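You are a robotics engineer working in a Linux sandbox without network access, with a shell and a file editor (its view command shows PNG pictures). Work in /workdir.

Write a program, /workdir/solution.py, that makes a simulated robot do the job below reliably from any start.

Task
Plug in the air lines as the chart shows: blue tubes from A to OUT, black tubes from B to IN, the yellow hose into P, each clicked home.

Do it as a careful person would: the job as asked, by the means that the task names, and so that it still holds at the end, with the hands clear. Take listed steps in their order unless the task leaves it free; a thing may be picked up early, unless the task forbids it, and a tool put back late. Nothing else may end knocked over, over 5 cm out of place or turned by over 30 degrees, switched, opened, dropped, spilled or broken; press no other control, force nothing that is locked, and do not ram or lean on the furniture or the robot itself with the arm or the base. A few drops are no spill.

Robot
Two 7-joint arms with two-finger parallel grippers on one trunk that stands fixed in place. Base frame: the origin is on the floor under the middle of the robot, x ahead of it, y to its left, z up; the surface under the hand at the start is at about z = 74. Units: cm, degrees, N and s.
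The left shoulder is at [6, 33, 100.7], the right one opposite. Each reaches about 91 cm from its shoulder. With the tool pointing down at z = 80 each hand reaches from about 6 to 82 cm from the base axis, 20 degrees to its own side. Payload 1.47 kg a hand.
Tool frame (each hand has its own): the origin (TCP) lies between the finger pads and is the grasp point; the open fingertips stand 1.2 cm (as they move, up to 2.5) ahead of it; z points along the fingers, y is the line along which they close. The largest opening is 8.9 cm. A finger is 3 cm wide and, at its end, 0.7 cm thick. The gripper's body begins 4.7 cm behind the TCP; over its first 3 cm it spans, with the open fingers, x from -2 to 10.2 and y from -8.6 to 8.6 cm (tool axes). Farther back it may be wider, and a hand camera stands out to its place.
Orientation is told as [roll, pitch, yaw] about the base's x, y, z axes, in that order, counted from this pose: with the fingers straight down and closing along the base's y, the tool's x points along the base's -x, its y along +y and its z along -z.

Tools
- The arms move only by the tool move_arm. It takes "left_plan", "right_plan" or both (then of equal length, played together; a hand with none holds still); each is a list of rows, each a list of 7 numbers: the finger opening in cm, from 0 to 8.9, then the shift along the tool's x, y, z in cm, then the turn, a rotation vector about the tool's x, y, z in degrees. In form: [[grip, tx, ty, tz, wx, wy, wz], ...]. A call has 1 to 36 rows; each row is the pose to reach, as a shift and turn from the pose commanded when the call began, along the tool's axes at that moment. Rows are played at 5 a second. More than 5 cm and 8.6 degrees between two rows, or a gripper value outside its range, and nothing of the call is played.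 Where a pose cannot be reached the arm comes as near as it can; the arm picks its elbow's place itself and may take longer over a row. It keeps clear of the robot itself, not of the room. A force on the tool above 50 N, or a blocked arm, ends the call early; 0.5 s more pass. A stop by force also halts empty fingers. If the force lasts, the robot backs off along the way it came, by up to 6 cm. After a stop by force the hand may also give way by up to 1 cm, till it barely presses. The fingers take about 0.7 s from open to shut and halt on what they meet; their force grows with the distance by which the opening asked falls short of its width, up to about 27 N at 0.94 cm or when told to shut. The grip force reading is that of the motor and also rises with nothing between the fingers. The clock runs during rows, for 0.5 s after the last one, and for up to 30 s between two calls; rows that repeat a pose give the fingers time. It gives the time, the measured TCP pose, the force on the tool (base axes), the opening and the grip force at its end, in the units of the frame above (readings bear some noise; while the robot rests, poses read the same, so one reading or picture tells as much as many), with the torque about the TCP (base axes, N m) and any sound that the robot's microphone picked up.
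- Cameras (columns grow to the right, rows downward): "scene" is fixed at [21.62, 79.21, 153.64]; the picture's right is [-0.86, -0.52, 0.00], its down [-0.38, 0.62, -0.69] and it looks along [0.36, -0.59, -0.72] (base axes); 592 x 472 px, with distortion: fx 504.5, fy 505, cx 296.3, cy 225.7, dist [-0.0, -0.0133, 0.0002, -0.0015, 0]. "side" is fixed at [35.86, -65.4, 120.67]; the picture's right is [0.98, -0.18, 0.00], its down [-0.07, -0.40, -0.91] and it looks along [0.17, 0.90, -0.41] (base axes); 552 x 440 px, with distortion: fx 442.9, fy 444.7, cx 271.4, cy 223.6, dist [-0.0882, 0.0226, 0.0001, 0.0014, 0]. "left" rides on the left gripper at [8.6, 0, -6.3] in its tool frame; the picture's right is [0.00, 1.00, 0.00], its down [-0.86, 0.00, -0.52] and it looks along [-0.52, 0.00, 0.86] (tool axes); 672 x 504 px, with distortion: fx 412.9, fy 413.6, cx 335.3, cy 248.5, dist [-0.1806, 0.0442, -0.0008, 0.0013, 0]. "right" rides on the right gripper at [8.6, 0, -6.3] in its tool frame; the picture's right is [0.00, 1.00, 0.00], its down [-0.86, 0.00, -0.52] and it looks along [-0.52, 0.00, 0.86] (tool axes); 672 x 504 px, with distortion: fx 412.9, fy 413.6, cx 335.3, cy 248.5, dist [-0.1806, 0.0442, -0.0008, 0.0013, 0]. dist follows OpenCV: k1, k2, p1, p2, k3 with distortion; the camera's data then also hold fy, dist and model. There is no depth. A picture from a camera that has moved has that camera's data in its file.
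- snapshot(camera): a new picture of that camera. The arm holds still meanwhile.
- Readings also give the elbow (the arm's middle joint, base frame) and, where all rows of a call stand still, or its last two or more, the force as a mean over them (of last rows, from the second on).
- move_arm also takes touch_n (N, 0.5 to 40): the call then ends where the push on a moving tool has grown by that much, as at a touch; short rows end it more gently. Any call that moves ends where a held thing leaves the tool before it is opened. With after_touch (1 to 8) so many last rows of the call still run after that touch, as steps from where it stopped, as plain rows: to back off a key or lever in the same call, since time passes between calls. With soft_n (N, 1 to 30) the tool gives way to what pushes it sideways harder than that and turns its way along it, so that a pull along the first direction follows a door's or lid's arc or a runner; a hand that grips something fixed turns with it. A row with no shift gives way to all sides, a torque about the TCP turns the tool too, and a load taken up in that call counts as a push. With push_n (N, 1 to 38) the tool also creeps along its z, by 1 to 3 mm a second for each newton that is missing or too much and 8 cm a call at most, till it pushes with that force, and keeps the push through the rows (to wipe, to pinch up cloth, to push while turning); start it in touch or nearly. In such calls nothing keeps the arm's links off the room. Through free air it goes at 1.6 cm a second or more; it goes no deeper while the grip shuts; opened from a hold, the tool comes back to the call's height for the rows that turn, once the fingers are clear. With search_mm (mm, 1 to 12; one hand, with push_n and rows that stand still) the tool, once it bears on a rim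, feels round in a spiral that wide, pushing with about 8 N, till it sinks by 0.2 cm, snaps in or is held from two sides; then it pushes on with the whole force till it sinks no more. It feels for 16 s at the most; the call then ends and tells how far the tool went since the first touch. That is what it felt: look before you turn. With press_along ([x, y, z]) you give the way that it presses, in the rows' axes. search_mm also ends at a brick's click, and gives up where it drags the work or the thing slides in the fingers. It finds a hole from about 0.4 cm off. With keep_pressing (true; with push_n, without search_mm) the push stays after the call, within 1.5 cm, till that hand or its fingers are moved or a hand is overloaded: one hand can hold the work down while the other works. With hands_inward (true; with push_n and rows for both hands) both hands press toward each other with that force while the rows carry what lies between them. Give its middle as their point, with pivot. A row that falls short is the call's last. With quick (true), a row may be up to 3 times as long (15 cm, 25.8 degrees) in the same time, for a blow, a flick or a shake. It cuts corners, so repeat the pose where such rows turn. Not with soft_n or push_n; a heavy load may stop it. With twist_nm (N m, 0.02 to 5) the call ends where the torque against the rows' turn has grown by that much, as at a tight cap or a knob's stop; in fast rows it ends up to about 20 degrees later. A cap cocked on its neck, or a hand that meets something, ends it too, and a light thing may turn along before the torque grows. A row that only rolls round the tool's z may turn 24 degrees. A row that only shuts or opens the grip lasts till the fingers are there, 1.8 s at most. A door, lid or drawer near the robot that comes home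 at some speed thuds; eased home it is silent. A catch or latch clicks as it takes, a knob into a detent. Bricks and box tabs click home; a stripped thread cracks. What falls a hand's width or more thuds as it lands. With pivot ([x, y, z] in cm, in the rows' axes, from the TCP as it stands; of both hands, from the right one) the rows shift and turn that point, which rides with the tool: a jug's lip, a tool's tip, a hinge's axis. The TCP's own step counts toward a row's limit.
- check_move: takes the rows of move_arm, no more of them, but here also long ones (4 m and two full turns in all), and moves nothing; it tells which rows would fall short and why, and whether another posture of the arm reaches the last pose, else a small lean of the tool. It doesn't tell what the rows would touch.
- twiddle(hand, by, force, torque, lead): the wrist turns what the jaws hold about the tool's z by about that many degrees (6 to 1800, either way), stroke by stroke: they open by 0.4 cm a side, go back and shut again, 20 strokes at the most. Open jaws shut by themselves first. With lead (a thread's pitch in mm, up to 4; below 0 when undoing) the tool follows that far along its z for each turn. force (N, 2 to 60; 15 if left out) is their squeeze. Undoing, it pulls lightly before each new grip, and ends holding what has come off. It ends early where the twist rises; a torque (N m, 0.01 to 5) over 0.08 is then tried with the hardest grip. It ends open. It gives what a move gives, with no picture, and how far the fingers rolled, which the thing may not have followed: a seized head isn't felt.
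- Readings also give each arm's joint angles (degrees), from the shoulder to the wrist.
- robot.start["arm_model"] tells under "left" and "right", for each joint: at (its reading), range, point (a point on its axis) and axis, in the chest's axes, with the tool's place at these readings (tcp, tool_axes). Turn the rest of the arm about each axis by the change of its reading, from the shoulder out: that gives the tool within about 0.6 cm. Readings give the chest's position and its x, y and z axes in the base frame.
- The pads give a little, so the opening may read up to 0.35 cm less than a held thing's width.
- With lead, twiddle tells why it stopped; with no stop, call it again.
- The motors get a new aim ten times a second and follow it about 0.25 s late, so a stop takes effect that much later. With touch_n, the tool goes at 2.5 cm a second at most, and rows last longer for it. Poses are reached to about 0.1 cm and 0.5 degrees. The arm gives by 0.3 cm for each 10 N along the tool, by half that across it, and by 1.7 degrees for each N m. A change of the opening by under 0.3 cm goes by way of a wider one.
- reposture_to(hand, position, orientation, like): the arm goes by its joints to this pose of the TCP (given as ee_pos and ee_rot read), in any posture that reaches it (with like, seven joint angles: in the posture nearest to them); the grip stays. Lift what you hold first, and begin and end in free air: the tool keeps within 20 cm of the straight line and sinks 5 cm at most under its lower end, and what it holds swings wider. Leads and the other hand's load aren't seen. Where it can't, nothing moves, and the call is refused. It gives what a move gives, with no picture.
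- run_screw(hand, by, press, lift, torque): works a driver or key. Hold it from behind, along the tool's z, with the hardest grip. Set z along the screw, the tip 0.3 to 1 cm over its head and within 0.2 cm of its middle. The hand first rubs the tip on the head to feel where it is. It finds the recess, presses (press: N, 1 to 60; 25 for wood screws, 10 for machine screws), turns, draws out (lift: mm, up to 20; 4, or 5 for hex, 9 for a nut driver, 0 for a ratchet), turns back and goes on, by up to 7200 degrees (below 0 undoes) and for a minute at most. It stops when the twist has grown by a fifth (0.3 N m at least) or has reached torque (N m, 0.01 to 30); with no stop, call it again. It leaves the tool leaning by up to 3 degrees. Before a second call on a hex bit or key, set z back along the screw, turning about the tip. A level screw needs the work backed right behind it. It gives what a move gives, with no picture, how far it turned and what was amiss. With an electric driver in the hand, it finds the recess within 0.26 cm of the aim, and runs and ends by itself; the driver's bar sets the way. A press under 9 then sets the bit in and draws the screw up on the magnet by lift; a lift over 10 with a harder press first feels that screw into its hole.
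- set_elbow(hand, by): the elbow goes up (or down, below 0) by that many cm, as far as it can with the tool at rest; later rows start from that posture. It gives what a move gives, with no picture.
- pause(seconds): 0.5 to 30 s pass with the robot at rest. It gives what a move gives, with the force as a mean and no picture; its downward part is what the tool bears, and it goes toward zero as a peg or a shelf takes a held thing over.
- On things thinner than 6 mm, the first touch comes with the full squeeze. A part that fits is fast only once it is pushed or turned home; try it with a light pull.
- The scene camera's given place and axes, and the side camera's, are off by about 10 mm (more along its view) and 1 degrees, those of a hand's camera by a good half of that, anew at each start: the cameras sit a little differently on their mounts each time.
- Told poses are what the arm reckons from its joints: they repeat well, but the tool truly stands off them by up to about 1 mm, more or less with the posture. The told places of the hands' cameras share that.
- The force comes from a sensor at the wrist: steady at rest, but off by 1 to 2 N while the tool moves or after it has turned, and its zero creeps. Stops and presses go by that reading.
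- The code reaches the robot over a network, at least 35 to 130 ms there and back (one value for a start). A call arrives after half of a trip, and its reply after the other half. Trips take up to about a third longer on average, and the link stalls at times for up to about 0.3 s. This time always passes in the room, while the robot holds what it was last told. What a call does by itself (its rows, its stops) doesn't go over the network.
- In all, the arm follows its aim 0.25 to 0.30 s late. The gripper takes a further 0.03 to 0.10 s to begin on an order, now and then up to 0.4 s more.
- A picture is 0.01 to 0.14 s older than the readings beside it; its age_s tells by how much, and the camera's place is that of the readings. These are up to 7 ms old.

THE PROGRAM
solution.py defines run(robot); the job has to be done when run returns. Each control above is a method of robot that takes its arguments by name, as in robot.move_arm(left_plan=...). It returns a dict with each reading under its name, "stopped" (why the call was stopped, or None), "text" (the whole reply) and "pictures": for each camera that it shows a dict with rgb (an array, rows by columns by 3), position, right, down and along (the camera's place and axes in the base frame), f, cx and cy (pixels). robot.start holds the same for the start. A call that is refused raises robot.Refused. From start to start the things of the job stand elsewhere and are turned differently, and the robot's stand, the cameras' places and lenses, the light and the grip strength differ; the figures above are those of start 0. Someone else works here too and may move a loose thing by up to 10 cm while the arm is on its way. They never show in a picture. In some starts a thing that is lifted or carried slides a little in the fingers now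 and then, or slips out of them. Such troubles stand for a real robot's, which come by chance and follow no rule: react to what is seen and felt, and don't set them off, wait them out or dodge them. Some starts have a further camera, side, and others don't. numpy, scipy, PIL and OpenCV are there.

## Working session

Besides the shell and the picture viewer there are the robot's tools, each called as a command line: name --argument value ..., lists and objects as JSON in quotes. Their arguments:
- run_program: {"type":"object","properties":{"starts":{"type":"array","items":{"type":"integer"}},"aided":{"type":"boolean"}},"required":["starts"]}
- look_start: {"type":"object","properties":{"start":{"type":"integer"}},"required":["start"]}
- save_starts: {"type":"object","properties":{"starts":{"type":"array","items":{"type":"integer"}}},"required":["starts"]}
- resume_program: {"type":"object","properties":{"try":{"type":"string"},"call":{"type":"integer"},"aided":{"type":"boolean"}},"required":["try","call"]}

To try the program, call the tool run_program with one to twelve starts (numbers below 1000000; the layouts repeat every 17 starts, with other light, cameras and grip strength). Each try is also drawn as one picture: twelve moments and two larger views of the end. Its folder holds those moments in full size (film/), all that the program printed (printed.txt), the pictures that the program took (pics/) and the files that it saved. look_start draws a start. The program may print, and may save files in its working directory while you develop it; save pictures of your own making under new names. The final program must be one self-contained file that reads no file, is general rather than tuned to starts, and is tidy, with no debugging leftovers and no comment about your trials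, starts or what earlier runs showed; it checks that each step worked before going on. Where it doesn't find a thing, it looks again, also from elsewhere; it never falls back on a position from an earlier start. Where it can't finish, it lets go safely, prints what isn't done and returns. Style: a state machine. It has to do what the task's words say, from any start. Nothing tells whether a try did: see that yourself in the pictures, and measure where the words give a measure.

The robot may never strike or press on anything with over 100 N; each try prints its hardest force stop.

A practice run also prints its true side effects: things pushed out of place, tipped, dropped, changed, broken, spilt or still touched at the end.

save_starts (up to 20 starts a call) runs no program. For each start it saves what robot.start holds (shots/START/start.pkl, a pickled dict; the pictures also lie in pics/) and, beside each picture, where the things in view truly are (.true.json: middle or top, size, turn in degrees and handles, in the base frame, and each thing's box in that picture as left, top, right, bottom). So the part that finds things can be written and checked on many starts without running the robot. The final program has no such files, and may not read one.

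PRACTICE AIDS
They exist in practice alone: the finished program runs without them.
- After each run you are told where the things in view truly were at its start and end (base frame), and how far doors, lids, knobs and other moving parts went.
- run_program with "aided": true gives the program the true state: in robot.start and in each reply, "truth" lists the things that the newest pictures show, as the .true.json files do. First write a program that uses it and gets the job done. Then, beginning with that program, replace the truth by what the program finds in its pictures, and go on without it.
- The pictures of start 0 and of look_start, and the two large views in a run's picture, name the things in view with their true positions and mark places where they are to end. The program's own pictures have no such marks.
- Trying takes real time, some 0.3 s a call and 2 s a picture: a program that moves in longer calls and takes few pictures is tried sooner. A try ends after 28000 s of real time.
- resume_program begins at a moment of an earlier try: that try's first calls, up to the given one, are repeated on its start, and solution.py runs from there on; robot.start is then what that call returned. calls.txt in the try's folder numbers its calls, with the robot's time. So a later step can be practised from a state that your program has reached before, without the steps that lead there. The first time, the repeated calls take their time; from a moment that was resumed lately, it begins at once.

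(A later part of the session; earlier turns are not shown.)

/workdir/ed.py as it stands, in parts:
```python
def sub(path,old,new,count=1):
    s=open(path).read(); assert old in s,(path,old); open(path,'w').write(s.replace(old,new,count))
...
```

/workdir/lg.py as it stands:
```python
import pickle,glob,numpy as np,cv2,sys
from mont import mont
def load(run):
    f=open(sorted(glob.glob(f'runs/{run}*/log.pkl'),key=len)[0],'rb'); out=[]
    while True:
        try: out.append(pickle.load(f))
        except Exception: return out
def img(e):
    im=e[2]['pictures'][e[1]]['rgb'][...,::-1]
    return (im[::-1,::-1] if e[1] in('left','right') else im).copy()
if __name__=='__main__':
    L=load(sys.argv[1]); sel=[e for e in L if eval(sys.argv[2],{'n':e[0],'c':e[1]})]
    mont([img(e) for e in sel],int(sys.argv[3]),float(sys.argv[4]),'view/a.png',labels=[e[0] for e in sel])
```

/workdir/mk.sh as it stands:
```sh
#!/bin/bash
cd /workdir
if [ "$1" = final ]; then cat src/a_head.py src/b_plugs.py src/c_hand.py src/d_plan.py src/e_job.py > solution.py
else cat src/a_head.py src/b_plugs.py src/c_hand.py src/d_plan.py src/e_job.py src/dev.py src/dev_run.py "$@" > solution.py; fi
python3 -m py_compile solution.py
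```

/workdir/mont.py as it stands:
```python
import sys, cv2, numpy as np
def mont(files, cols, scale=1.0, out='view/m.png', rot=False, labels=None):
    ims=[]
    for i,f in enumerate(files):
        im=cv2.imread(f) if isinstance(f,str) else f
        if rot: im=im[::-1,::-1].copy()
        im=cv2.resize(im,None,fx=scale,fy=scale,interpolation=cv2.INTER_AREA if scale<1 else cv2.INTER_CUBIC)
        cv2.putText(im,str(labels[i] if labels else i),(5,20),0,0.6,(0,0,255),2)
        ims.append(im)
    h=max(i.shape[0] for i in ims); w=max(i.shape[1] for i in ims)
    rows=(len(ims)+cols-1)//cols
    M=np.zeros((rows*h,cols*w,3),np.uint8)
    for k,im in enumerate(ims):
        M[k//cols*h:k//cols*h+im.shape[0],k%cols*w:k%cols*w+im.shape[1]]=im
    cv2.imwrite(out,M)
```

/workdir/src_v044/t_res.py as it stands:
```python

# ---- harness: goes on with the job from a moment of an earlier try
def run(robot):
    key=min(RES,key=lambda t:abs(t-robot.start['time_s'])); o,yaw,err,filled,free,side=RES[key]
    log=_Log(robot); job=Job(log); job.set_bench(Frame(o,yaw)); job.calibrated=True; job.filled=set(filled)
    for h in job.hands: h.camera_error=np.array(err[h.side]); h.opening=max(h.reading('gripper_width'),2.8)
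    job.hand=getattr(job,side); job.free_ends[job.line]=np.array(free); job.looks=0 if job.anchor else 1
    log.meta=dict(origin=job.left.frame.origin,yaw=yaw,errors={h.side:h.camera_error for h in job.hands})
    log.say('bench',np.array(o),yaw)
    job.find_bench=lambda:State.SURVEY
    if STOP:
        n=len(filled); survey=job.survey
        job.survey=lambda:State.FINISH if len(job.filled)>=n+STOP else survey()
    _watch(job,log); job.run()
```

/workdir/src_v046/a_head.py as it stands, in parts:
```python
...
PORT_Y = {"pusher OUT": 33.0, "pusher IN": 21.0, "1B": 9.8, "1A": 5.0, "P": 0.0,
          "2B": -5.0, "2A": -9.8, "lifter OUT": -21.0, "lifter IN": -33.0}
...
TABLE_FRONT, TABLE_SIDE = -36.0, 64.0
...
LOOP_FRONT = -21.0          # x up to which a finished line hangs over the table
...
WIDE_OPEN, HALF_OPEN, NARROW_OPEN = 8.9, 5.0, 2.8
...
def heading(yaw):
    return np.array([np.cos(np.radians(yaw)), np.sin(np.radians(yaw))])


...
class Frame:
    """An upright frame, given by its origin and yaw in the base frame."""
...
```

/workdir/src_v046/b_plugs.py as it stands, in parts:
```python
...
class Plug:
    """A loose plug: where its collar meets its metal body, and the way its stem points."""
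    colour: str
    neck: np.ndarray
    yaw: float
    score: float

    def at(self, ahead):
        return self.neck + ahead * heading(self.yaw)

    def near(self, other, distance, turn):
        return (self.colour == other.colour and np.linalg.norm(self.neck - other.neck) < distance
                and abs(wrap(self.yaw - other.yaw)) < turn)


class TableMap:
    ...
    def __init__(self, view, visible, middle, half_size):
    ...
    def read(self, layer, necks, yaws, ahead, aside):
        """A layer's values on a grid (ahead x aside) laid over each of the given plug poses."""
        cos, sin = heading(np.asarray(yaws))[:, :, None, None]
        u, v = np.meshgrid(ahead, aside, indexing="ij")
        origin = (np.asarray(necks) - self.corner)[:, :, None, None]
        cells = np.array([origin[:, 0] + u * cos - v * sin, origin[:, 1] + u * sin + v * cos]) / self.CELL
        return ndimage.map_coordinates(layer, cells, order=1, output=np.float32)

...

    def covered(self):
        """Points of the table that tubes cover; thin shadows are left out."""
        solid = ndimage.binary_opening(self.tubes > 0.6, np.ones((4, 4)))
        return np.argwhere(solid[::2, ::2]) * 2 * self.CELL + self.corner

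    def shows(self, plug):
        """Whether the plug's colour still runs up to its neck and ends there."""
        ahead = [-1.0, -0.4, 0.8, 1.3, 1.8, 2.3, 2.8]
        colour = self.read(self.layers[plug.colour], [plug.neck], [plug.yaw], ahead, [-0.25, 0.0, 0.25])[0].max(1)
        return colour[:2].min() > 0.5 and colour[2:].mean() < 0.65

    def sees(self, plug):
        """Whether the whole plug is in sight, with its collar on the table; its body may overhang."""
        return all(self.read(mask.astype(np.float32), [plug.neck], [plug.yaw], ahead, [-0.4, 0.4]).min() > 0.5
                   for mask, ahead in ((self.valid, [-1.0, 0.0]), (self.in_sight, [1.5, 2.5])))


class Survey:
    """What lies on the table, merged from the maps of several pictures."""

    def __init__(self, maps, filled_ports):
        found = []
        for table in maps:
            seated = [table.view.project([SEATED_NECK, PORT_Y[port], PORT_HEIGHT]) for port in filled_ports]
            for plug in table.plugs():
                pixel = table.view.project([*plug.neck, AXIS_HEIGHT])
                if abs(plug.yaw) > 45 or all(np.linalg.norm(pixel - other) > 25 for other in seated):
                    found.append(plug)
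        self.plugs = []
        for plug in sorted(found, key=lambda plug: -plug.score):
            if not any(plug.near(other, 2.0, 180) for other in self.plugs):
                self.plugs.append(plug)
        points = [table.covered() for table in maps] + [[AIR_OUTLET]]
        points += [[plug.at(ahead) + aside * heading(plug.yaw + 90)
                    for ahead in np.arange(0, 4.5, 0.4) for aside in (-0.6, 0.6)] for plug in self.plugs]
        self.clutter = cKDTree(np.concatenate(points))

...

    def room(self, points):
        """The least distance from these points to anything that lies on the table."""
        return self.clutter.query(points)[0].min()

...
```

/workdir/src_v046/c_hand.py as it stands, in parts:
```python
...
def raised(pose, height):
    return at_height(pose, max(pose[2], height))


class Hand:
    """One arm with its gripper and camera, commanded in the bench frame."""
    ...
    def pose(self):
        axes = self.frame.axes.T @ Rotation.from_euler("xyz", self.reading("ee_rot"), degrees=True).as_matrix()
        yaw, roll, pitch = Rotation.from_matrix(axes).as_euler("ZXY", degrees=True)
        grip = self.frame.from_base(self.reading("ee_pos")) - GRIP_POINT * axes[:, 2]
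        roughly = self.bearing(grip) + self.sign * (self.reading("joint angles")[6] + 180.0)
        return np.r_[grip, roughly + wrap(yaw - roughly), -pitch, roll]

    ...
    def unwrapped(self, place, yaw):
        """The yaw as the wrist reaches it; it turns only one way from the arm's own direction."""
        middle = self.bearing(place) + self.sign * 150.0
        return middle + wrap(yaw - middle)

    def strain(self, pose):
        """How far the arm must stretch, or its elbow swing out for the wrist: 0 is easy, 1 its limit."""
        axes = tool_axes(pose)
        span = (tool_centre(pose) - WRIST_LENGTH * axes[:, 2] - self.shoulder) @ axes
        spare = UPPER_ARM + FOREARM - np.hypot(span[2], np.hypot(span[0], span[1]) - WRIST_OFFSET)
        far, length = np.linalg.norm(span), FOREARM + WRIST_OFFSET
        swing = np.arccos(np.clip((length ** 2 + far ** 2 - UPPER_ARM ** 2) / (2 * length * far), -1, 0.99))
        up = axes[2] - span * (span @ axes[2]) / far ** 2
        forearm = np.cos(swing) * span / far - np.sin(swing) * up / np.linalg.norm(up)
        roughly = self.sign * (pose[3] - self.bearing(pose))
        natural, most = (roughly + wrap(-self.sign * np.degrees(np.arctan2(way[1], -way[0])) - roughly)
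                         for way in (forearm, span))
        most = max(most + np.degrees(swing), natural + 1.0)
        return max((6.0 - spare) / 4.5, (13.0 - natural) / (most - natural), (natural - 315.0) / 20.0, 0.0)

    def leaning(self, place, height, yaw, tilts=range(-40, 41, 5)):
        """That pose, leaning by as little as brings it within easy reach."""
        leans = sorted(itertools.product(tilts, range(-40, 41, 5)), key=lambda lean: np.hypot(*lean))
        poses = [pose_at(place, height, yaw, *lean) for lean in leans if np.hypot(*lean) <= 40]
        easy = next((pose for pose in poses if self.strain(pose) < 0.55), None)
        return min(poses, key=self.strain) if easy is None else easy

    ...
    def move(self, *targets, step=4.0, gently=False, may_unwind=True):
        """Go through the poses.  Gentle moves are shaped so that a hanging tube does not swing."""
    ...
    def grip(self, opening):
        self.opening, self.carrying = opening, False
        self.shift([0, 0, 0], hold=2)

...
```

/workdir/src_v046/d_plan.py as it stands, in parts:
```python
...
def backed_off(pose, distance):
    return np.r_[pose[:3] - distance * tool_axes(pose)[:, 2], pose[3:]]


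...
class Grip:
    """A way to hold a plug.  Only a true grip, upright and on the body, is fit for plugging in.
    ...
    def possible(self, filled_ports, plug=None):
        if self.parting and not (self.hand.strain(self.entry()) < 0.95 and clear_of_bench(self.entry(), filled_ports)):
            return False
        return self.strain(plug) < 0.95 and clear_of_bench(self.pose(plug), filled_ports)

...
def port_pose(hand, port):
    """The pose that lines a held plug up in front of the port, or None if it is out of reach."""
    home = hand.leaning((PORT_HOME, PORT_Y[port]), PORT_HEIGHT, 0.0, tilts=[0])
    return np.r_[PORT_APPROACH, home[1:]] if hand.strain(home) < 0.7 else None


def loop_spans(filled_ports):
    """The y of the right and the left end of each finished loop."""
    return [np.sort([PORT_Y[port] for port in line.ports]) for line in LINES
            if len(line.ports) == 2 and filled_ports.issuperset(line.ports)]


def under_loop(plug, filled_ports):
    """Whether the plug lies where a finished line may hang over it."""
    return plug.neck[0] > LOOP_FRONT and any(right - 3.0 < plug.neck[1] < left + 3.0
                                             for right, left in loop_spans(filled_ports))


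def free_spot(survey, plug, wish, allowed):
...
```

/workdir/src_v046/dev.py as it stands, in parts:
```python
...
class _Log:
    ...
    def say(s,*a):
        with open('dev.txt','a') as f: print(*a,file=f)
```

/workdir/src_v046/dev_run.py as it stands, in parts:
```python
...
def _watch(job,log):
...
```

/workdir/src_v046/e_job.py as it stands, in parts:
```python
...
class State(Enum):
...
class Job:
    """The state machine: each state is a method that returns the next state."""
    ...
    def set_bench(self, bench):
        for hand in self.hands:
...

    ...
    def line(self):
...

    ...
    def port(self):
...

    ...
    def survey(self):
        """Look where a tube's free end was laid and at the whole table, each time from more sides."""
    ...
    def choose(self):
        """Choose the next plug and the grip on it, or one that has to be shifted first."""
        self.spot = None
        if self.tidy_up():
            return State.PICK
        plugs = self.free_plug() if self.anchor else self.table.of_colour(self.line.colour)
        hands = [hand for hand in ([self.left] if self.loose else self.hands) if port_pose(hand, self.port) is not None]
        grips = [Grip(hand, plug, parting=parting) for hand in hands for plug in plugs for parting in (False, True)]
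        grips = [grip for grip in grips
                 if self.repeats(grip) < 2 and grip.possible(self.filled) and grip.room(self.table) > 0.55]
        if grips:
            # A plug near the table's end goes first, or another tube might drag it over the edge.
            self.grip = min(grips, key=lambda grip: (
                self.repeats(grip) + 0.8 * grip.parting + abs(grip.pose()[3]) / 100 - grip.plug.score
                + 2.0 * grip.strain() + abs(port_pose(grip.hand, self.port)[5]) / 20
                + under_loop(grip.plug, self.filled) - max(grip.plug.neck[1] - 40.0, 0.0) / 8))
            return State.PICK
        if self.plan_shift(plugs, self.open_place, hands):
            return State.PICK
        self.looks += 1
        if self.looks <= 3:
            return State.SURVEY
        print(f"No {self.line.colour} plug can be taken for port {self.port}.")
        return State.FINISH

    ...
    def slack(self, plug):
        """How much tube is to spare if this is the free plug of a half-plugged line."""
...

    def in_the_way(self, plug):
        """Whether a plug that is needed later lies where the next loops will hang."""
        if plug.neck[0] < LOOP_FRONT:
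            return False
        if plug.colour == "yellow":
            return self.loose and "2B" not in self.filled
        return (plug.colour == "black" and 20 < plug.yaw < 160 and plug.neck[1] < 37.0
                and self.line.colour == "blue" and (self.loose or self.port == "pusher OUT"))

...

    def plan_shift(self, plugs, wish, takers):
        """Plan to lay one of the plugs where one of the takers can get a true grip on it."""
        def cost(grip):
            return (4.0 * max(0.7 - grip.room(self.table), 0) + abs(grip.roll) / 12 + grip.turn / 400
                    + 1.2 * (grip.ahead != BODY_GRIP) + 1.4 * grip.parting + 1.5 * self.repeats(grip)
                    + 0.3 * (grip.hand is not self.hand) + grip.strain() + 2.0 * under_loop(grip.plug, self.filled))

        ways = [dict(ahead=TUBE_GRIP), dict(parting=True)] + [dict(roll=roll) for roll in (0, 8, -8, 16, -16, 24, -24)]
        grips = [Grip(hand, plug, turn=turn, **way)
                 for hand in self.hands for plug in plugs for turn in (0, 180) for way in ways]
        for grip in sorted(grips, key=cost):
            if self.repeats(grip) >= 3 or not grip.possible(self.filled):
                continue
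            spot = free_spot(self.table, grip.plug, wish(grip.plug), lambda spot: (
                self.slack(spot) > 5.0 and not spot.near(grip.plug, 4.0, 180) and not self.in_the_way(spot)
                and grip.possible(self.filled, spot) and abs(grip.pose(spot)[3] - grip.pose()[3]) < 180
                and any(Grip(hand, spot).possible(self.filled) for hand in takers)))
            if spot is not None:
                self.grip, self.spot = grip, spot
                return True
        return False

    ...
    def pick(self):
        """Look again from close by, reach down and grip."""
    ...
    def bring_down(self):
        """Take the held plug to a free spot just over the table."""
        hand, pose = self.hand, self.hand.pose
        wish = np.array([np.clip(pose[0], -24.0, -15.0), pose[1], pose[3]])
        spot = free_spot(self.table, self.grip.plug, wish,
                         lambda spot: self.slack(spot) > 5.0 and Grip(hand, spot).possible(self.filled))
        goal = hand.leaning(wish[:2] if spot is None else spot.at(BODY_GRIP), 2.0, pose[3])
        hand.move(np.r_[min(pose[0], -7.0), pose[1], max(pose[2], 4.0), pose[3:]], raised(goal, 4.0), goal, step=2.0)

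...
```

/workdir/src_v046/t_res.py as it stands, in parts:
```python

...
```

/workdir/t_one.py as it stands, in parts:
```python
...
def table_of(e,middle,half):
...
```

```bash
cd /workdir && cat ed.py && python3 - <<'E'
from ed import sub
sub('src/c_hand.py','''        """How far the arm must stretch, or its elbow swing out for the wrist: 0 is easy, 1 its limit."""''',
'''        """How far the arm must stretch or fold, or its elbow swing out for the wrist: 0 is easy, 1 its limit."""''')
sub('src/c_hand.py','''        return max((6.0 - spare) / 4.5, (13.0 - natural) / (most - natural), (natural - 315.0) / 20.0, 0.0)
''','''        return max((6.0 - spare) / 4.5, (24.0 - far) / 4.0, (13.0 - natural) / (most - natural),
                   (natural - 315.0) / 20.0, 0.0)
''')
sub('src/b_plugs.py','''    """A loose plug: where its collar meets its metal body, and the way its stem points."""
    colour: str
    neck: np.ndarray
    yaw: float
    score: float
''','''    """A loose plug: where its collar meets its metal body, and the way its stem points.

    A bare one is only a piece of tube, which stands in for a plug that is out of sight or reach.
    """
    colour: str
    neck: np.ndarray
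    yaw: float
    score: float = 0.0
    bare: bool = False
''')
sub('src/b_plugs.py','''    def covered(self):
        """Points of the table that tubes cover; thin shadows are left out."""
        solid = ndimage.binary_opening(self.tubes > 0.6, np.ones((4, 4)))
        return np.argwhere(solid[::2, ::2]) * 2 * self.CELL + self.corner

    def shows(self, plug):
        """Whether the plug's colour still runs up to its neck and ends there."""
        ahead = [-1.0, -0.4, 0.8, 1.3, 1.8, 2.3, 2.8]
        colour = self.read(self.layers[plug.colour], [plug.neck], [plug.yaw], ahead, [-0.25, 0.0, 0.25])[0].max(1)
        return colour[:2].min() > 0.5 and colour[2:].mean() < 0.65
''','''    def covered(self, layer):
        """Points of the table that the layer's tubes cover; thin shadows are left out."""
        solid = ndimage.binary_opening(layer > 0.6, np.ones((4, 4)))
        return np.argwhere(solid[::2, ::2]) * 2 * self.CELL + self.corner

    def pieces(self, colour):
        """Straight pieces of that colour's tubes, each pointing to the nearer of bench and table edge."""
        points = self.covered(self.layers[colour])
        for place in points[::25]:
            piece = points[np.linalg.norm(points - place, axis=1) < 1.8]
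            middle = piece.mean(0)
            (width, length), axes = np.linalg.eigh(np.cov(piece.T, bias=True))
            if width < 0.08 and length > 0.8:
                x, y = axes[:, 1] * np.sign(axes[0, 1] * (middle[0] - LOOP_FRONT))
                yield Plug(colour, middle, np.degrees(np.arctan2(y, x)), bare=True)

    def shows(self, plug):
        """Whether the plug's colour still runs up to its neck and ends there."""
        ahead = [-1.0, -0.4, 0.8, 1.3, 1.8, 2.3, 2.8]
        colour = self.read(self.layers[plug.colour], [plug.neck], [plug.yaw], ahead, [-0.25, 0.0, 0.25])[0].max(1)
        return colour[:2].min() > 0.5 and (plug.bare or colour[2:].mean() < 0.65)
''')
sub('src/b_plugs.py','''    def __init__(self, maps, filled_ports):
        found = []
''','''    def __init__(self, maps, filled_ports):
        self.maps = maps
        found = []
''')
sub('src/b_plugs.py','''table.covered() for''','''table.covered(table.tubes) for''')
sub('src/b_plugs.py','''    def room(self, points):''','''    def pieces(self, colour):
        """Pieces of tube that lie flat on the table, so that the pictures agree on their place."""
        def agreed(piece):
            votes = [table.shows(piece) for table in self.maps if table.sees(piece)]
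            return sum(votes) >= max(2, 0.7 * len(votes))

        return [piece for table in self.maps for piece in table.pieces(colour) if agreed(piece)]

    def room(self, points):''')
sub('src/d_plan.py','''def under_loop(plug, filled_ports):
    """Whether the plug lies where a finished line may hang over it."""
    return plug.neck[0] > LOOP_FRONT and any(right - 3.0 < plug.neck[1] < left + 3.0
                                             for right, left in loop_spans(filled_ports))
''','''def under_loop(plug, filled_ports):
    """Whether the plug lies where a finished line may hang over it, or the piece may be part of one."""
    x, y = plug.neck
    return x > LOOP_FRONT - 4.0 * plug.bare and any(right - 3.0 < y < left + 3.0
                                                    for right, left in loop_spans(filled_ports))
''')
sub('src/e_job.py','''        if self.plan_shift(plugs, self.open_place, hands):
            return State.PICK
''','''        if self.plan_shift(plugs, self.open_place, hands) or (self.looks >= 2 and self.draw_out()):
            return State.PICK
''')
sub('src/e_job.py','''    def plan_shift(self, plugs, wish, takers):''','''    def draw_out(self):
        """Plan to take a tube by its outermost piece and lay that in the open, so that a plug follows."""
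        def wish(piece):
            side = np.copysign(1.0, piece.yaw)
            return np.array([LOOP_FRONT, np.clip(piece.neck[1] + 10.0 * side, -30.0, 40.0), 90.0 * side])

        def outwardness(piece):
            x, y = piece.neck
            return max(LOOP_FRONT - x, (x - LOOP_FRONT) / 2, abs(y) - 45.0)

        if len(self.line.ports) == 1 or sum(grip.plug.bare for grip in self.tried) >= 6:
            return False
        pieces = [piece for piece in self.table.pieces(self.line.colour)
                  if piece.neck[0] > TABLE_FRONT + 3.0 and self.slack(piece) > 0 and not under_loop(piece, self.filled)
                  and Grip(self.left, piece, 0.0).room(self.table) > 0.55]
        return any(self.plan_shift([piece], wish, self.hands) for piece in sorted(pieces, key=outwardness)[::-1])

    def plan_shift(self, plugs, wish, takers):''')
sub('src/e_job.py','''        grips = [Grip(hand, plug, turn=turn, **way)
                 for hand in self.hands for plug in plugs for turn in (0, 180) for way in ways]
''','''        grips = [Grip(hand, plug, turn=turn, **way) for hand in self.hands for plug in plugs for turn in (0, 180)
                 for way in ([dict(ahead=0.0)] if plug.bare else ways)]
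''')
sub('src/e_job.py','''                self.slack(spot) > 5.0 and not spot.near(grip.plug, 4.0, 180) and not self.in_the_way(spot)
''','''                self.may_lay(grip.plug, spot) and not spot.near(grip.plug, 4.0, 180) and not self.in_the_way(spot)
''')
sub('src/e_job.py','''lambda spot: self.slack(spot) > 5.0 and Grip(hand, spot).possible(self.filled))''','''lambda spot: self.may_lay(self.grip.plug, spot) and Grip(hand, spot).possible(self.filled))''')
sub('src/e_job.py','''    def in_the_way(self, plug):''','''    def may_lay(self, plug, spot):
        """Whether the plug can go to that spot without pulling on a port."""
        return self.slack(spot) >= (self.slack(plug) if plug.bare else 5.0)

    def in_the_way(self, plug):''')
E
cat t_one.py | head -40
```

```text
def sub(path,old,new,count=1):
    s=open(path).read(); assert old in s,(path,old); open(path,'w').write(s.replace(old,new,count))
def between(path,a,b,new):
    s=open(path).read(); i=s.index(a); j=s.index(b,i); open(path,'w').write(s[:i]+new+s[j:])
import sys,numpy as np,cv2
from lg import load
from mont import mont
from solution import *
class R: start={}
def table_of(e,middle,half):
    m=e[3]; h=Hand(R,e[1]); h.frame=Frame(m['origin'],m['yaw']); h.camera_error=m['errors'][e[1]]; h.reply=e[2]; h.picture=lambda:e[2]['pictures'][e[1]]
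    return h.map_table(middle,half)
if __name__=='__main__':
    L={e[0]:e for e in load(sys.argv[1])}; mid=np.array(eval(sys.argv[2])); yaw=float(sys.argv[3]); col=sys.argv[4]
    ims=[];labels=[]
    for n in map(int,sys.argv[5:]):
        tm=table_of(L[n],mid,(9.,9.))
        neck=mid-1.95*heading(yaw)
        p=tm.refine(col,neck,yaw)
        g=np.array(list(itertools.product(range(-8,9),range(-8,9),range(-4,5))))
        necks,yaws=neck+g[:,:2]*.1,yaw+g[:,2]*4.
        c=tm.collar_score(tm.layers[col],necks,yaws); b=tm.body_score(necks,yaws); i=(c*b).argmax()
        print(n,'best',necks[i].round(1),yaws[i],'collar',c[i].round(2),'body',b[i].round(2),'max collar',c.max().round(2),[(q.colour,q.at(1.95).round(1).tolist(),round(q.yaw),round(q.score,2)) for q in tm.plugs()])
        x,y=np.meshgrid(mid[0]+np.arange(-3,3,.1/3),mid[1]+np.arange(-5,4,.1/3),indexing='ij')
        a=tm.view.sample(np.stack([x,y,np.full_like(x,.75)],-1))[0].astype(np.uint8)[...,::-1]
        lay=cv2.resize(tm.layers[col][60:120,40:130],a.shape[1::-1],interpolation=cv2.INTER_NEAREST)
        ims.append(np.vstack([a,np.repeat((lay*255).astype(np.uint8)[...,None],3,2)])); labels.append(n)
    mont(ims,5,1.0,'view/a.png',labels=labels)
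```

```bash
cd /workdir && ./mk.sh final && cat > t_piece.py <<'E'
import sys,time,numpy as np,cv2
from lg import load
from mont import mont
from t_one import *
L={e[0]:e for e in load(sys.argv[1])}
ns=[n for n in L if int(sys.argv[2])<n<=int(sys.argv[3])]; filled=set(sys.argv[4].split(','))
maps=[]
for n in ns:
    e=L[n]; m=e[3]; h=Hand(R,e[1]); h.frame=Frame(m['origin'],m['yaw']); h.reply=e[2]; p=h.pose
    eye=p[:2]-8.6*heading(p[3]); maps.append(table_of(e,(-16.5,eye[1]+15*heading(p[3])[1]),(23.5,40.)))
class RB: start=L[ns[-1]][2]; Refused=Exception
job=Job(RB); job.set_bench(h.frame); job.filled=filled; job.table=Survey(maps,filled); job.looks=2
t=time.time(); ok=job.draw_out(); print(ok,round(time.time()-t,1),'s')
if ok: print(job.grip.hand.side,job.grip.plug,job.grip.turn,job.spot,job.grip.strain())
S=8; im=np.full((50*S,130*S,3),255,np.uint8); P=lambda p:(int((65-p[1])*S),int((8-p[0])*S))
for p in job.table.clutter.data: cv2.circle(im,P(p),1,(190,190,190),-1)
for c,col in(('black',(0,0,0)),('blue',(255,0,0))):
    for q in job.table.pieces(c): cv2.arrowedLine(im,P(q.neck),P(q.at(1.5)),(0,0,255) if under_loop(q,filled) else col,1,tipLength=.4)
if ok: cv2.arrowedLine(im,P(job.grip.plug.neck),P(job.spot.neck),(0,160,0),2)
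cv2.imwrite('view/a.png',im)
E
python3 t_piece.py 046_start154 246 261 "2A,lifter OUT,1A,pusher OUT,2B,lifter IN"
```

```text
True 1.3 s
right Plug(colour='black', neck=array([-30.75416667,   7.25281438]), yaw=np.float64(137.94902772199788), score=0.0, bare=True) 180 Plug(colour='black', neck=array([-24.        ,   6.75281438]), yaw=np.float64(90.0), score=0.0, bare=True) 0.5873910375198932
```

View /workdir/view/a.png

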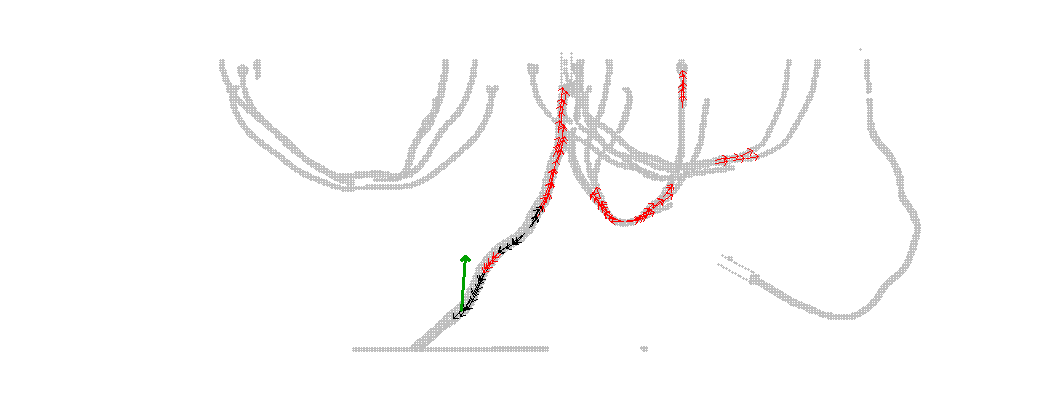

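```bash
cd /workdir && python3 mkres.py 0 046_start154:222 && ./mk.sh src/t_cases.py src/t_res.py
```

```text
046_start154:222 455.9 ['1A', '2A', '2B', 'lifter IN', 'lifter OUT', 'pusher OUT'] [-18.8, -36.7] right
```

resume_program --try "046_start154" --call 222

```text
start 154: the program ran to its end; ended at 849 s after 185 calls; force stops 0; side effects: none; picture: runs/055_start154/film.png
truly, at the start (base frame, cm): blue air tube middle [30.3, 30.1, 74.4]; blue air plug middle [32.8, 7.9, 74.7], turned -174.0 degrees; blue air plug middle [27.8, 52.3, 74.7], turned 6.0 degrees; black air tube middle [46.2, 39.7, 74.7]; black air plug middle [43.6, 17.7, 74.7], turned 168.0 degrees; black air plug middle [47.2, 61.8, 74.7], turned -5.0 degrees; blue air tube middle [46.8, 36.4, 74.7]; blue air plug middle [53.7, 15.5, 74.7], turned -156.0 degrees; blue air plug middle [40.5, 57.8, 74.7], turned 21.0 degrees; black air tube middle [50.4, 31.9, 74.4]; black air plug middle [50.1, 9.6, 74.7], turned -179.0 degrees; black air plug middle [50.2, 54.2, 74.7], turned 2.0 degrees; yellow air hose middle [41.5, -10.6, 74.8]; yellow air plug middle [51.5, -1.8, 74.8], turned -97.0 degrees
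truly, at the end (base frame, cm): blue air tube middle [42.6, 10.5, 76.8]; blue air plug middle [53.8, 4.0, 79.8], turned -90.0 degrees; blue air plug middle [53.8, 15.2, 79.8], turned -90.0 degrees; black air tube middle [42.2, 39.6, 78.3]; black air plug middle [53.9, 34.8, 79.8], turned 90.0 degrees; black air plug middle [53.9, 46.0, 79.8], turned 90.0 degrees; blue air tube middle [44.2, 43.8, 78.1]; blue air plug middle [53.9, 58.0, 79.8], turned -89.0 degrees; blue air plug middle [53.9, 30.0, 79.8], turned -90.0 degrees; black air tube middle [44.9, 6.7, 78.2]; black air plug middle [53.8, -8.0, 79.8], turned -91.0 degrees; black air plug middle [53.9, 20.0, 79.8], turned -90.0 degrees; yellow air hose middle [46.9, 3.0, 77.7]; yellow air plug middle [53.8, 24.9, 79.8], turned -86.0 degrees; white bottle middle [51.7, -75.5, 85.0], turned -61.0 degrees; white bottle middle [51.4, -80.7, 85.0], turned -90.0 degrees
The plug has come out of port lifter IN.
All air lines are plugged in.
```

```bash
cd /workdir && python3 sh.py 055_start154 | cut -c1-330; python3 lg.py 055_start154 "n<=110" 6 0.32
```

```text
bench [55.02396022 24.96875811 74.07398479] -0.011663480420885684
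== FIND_BENCH  # 0 == SURVEY  # 0 seen [('yellow', [-25.7, -27.3], 62, 0.69), ('black', [-5.5, -36.2], -48, 0.61), ('black', [-1.4, -6.0], -3, 0.53)]
== CHOOSE  # 16 == SURVEY  # 16 seen [('yellow', [-25.8, -27.2], 62, 0.75), ('black', [-5.6, -36.3], -48, 0.7), ('black', [-1.2, -5.9], 2, 0.34)]
== CHOOSE  # 31 grip right ('black', [-5.6, -36.3], -48, 0.7) 1.05 0 8  room 1.1 strain 0.0 -> ('black', [-9.7, -37.8], -48, 0.7) depth 0.0
== PICK  # 31 grip right ('black', [-5.6, -36.3], -48, 0.7) 1.05 0 8  room 1.1 strain 0.0 -> ('black', [-9.7, -37.8], -48, 0.7) depth 0.2
== PUT_DOWN  # 39 == SURVEY  # 43 seen [('yellow', [-25.9, -27.3], 62, 0.86), ('black', [-9.8, -38.1], -57, 0.82)]
== CHOOSE  # 45 grip right ('black', [-9.8, -38.1], -57, 0.82) 1.05 0.0 0.0  room 1.15 strain 0.0 -> lifter IN depth 0.2
== PICK  # 45 grip right ('black', [-9.8, -38.1], -57, 0.82) 1.05 0.0 0.0  room 1.15 strain 0.0 -> lifter IN depth -0.04
== CARRY  # 51 == INSERT  # 53 == SURVEY  # 60 seen [('yellow', [-25.8, -27.2], 62, 0.73), ('black', [-1.3, -6.2], -8, 0.43)]
== CHOOSE  # 69 == SURVEY  # 69 seen [('yellow', [-25.8, -27.2], 62, 0.72), ('black', [-1.4, -5.9], -3, 0.47)]
== CHOOSE  # 83 == SURVEY  # 83 seen [('yellow', [-25.7, -27.2], 62, 0.76), ('black', [-1.2, -5.9], 2, 0.39)]
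== CHOOSE  # 98 grip right ('black', [-32.0, 8.3], 139, 0.0) 0.0 180 0.0  room 0.73 strain 0.55 -> ('black', [-24.0, 8.5], 90, 0.0) depth -0.04
== PICK  # 98 grip right ('black', [-32.0, 8.3], 139, 0.0) 0.0 180 0.0  room 0.73 strain 0.55 -> ('black', [-24.0, 8.5], 90, 0.0) depth -0.08
== PUT_DOWN  # 106 == SURVEY  # 110 seen [('yellow', [-25.8, -27.2], 62, 0.69), ('black', [-24.7, 18.3], 92, 0.66), ('black', [-1.1, -8.5], 4, 0.65)]
== CHOOSE  # 120 grip left ('black', [-24.7, 18.3], 92, 0.66) 1.05 0.0 0.0  room 1.15 strain 0.0 -> 1B depth -0.08
== PICK  # 120 grip left ('black', [-24.7, 18.3], 92, 0.66) 1.05 0.0 0.0  room 1.15 strain 0.0 -> 1B depth -0.05
== LAY_OUT  # 126 landing [-20.   37.5]
== INSERT  # 131 == SURVEY  # 138 seen [('black', [-22.3, 39.4], 86, 0.49)]
== CHOOSE  # 141 grip left ('black', [-22.3, 39.4], 86, 0.49) 1.05 0.0 0.0  room 1.04 strain 0.0 -> pusher IN depth -0.05
== PICK  # 141 grip left ('black', [-22.3, 39.4], 86, 0.49) 1.05 0.0 0.0  room 1.04 strain 0.0 -> pusher IN depth -0.05
== CARRY  # 147 == INSERT  # 149 == SURVEY  # 156 seen [('yellow', [-25.7, -27.3], 62, 0.72)]
== CHOOSE  # 163 grip left ('yellow', [-25.7, -27.3], 62, 0.72) 1.05 0.0 0.0  room 0.98 strain 0.0 -> P depth -0.05
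== PICK  # 163 grip left ('yellow', [-25.7, -27.3], 62, 0.72) 1.05 0.0 0.0  room 0.98 strain 0.0 -> P depth -0.18
== CARRY  # 169 == INSERT  # 171 == SURVEY  # 178 == INSPECT  # 178 == FINISH  # 184 
```

View /workdir/view/a.png

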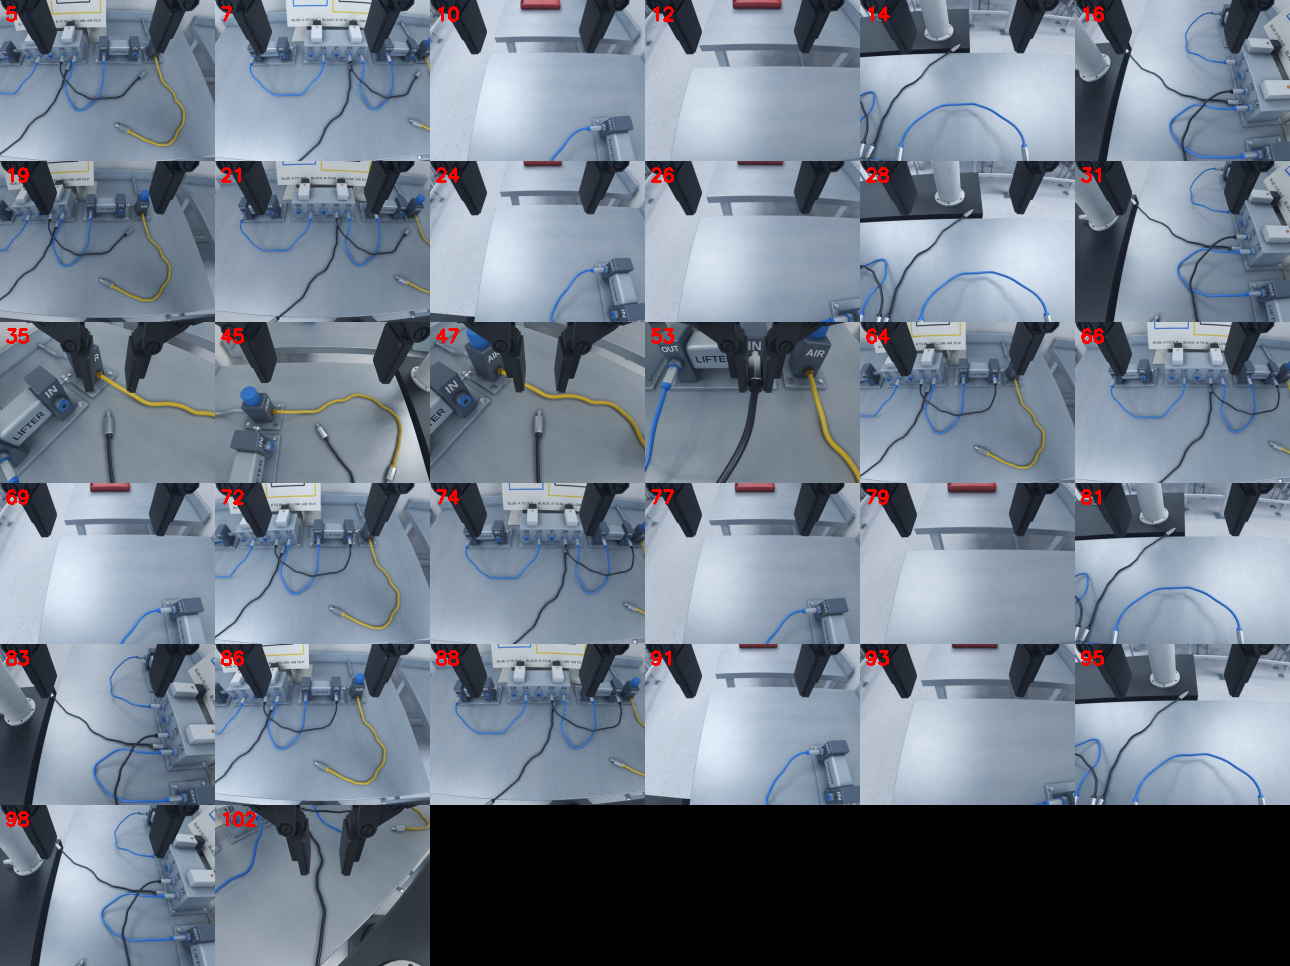

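```bash
cd /workdir && cat > src/t_over.py <<'E'

# ---- harness: lets the free end of one tube land beyond the table's front edge
def run(robot):
    global hanging_pose
    log=_Log(robot); job=Job(log); _watch(job,log)
    which=['2A','1A','2B','1B'][int(robot.start['left_ee_pos'][0]*100)%4]
    real=hanging_pose; lay=job.lay_out; done=[]
    def lay_out():
        global hanging_pose,landing_place
        if job.port!=which or done: return lay()
        done.append(1); log.say('grip SPOILED',which); print('spoiled',which)
        land=landing_place(job.table,job.hand,job.line); keep=landing_place
        landing_place=lambda *a:land
        hand=job.hand; goal=port_pose(hand,job.port); r=lay()
        landing_place=keep
        return r
    ins=job.insert
    def insert():
        port=job.port; r=ins()
        if port==which and len(done)==1:
            done.append(1)
            job.survey(); job.choose(); job.pick(); hand=job.hand
            side=np.sign(PORT_Y[job.port]-PORT_Y[port]); anchor=np.array([-3.3,PORT_Y[port]])
            poses=[]
            for a in (50,35,20,8):
                yaw=180-side*a; place=anchor+40.0*heading(yaw)
                poses.append(hand.leaning(place,5.0,hand.unwrapped(place,yaw)))
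            try: hand.move(raised(hand.pose,5.0),*poses,step=2.5)
            except Setback as e: print('harness',e)
            print('left at',hand.pose.round(1))
            hand.grip(HALF_OPEN); hand.move(backed_off(hand.pose,12)); job.tried=[]
        return r
    job.lay_out=lay_out; job.insert=insert
    job.run()
E
./mk.sh src/t_over.py; python3 - <<'E'
import pickle,glob
for s in range(17):
    try: st=pickle.load(open(f'/workdir/shots/{s}/start.pkl','rb')); print(s,['2A','1A','2B','1B'][int(st['left_ee_pos'][0]*100)%4],end='; ')
    except Exception as e: print(s,e)
E
```

```text
0 2A; 1 1A; 2 2A; 3 2B; 4 2A; 5 1A; 6 2B; 7 2A; 8 2B; 9 1B; 10 2B; 11 2B; 12 2A; 13 1A; 14 2B; 15 2B; 16 2A; 
```

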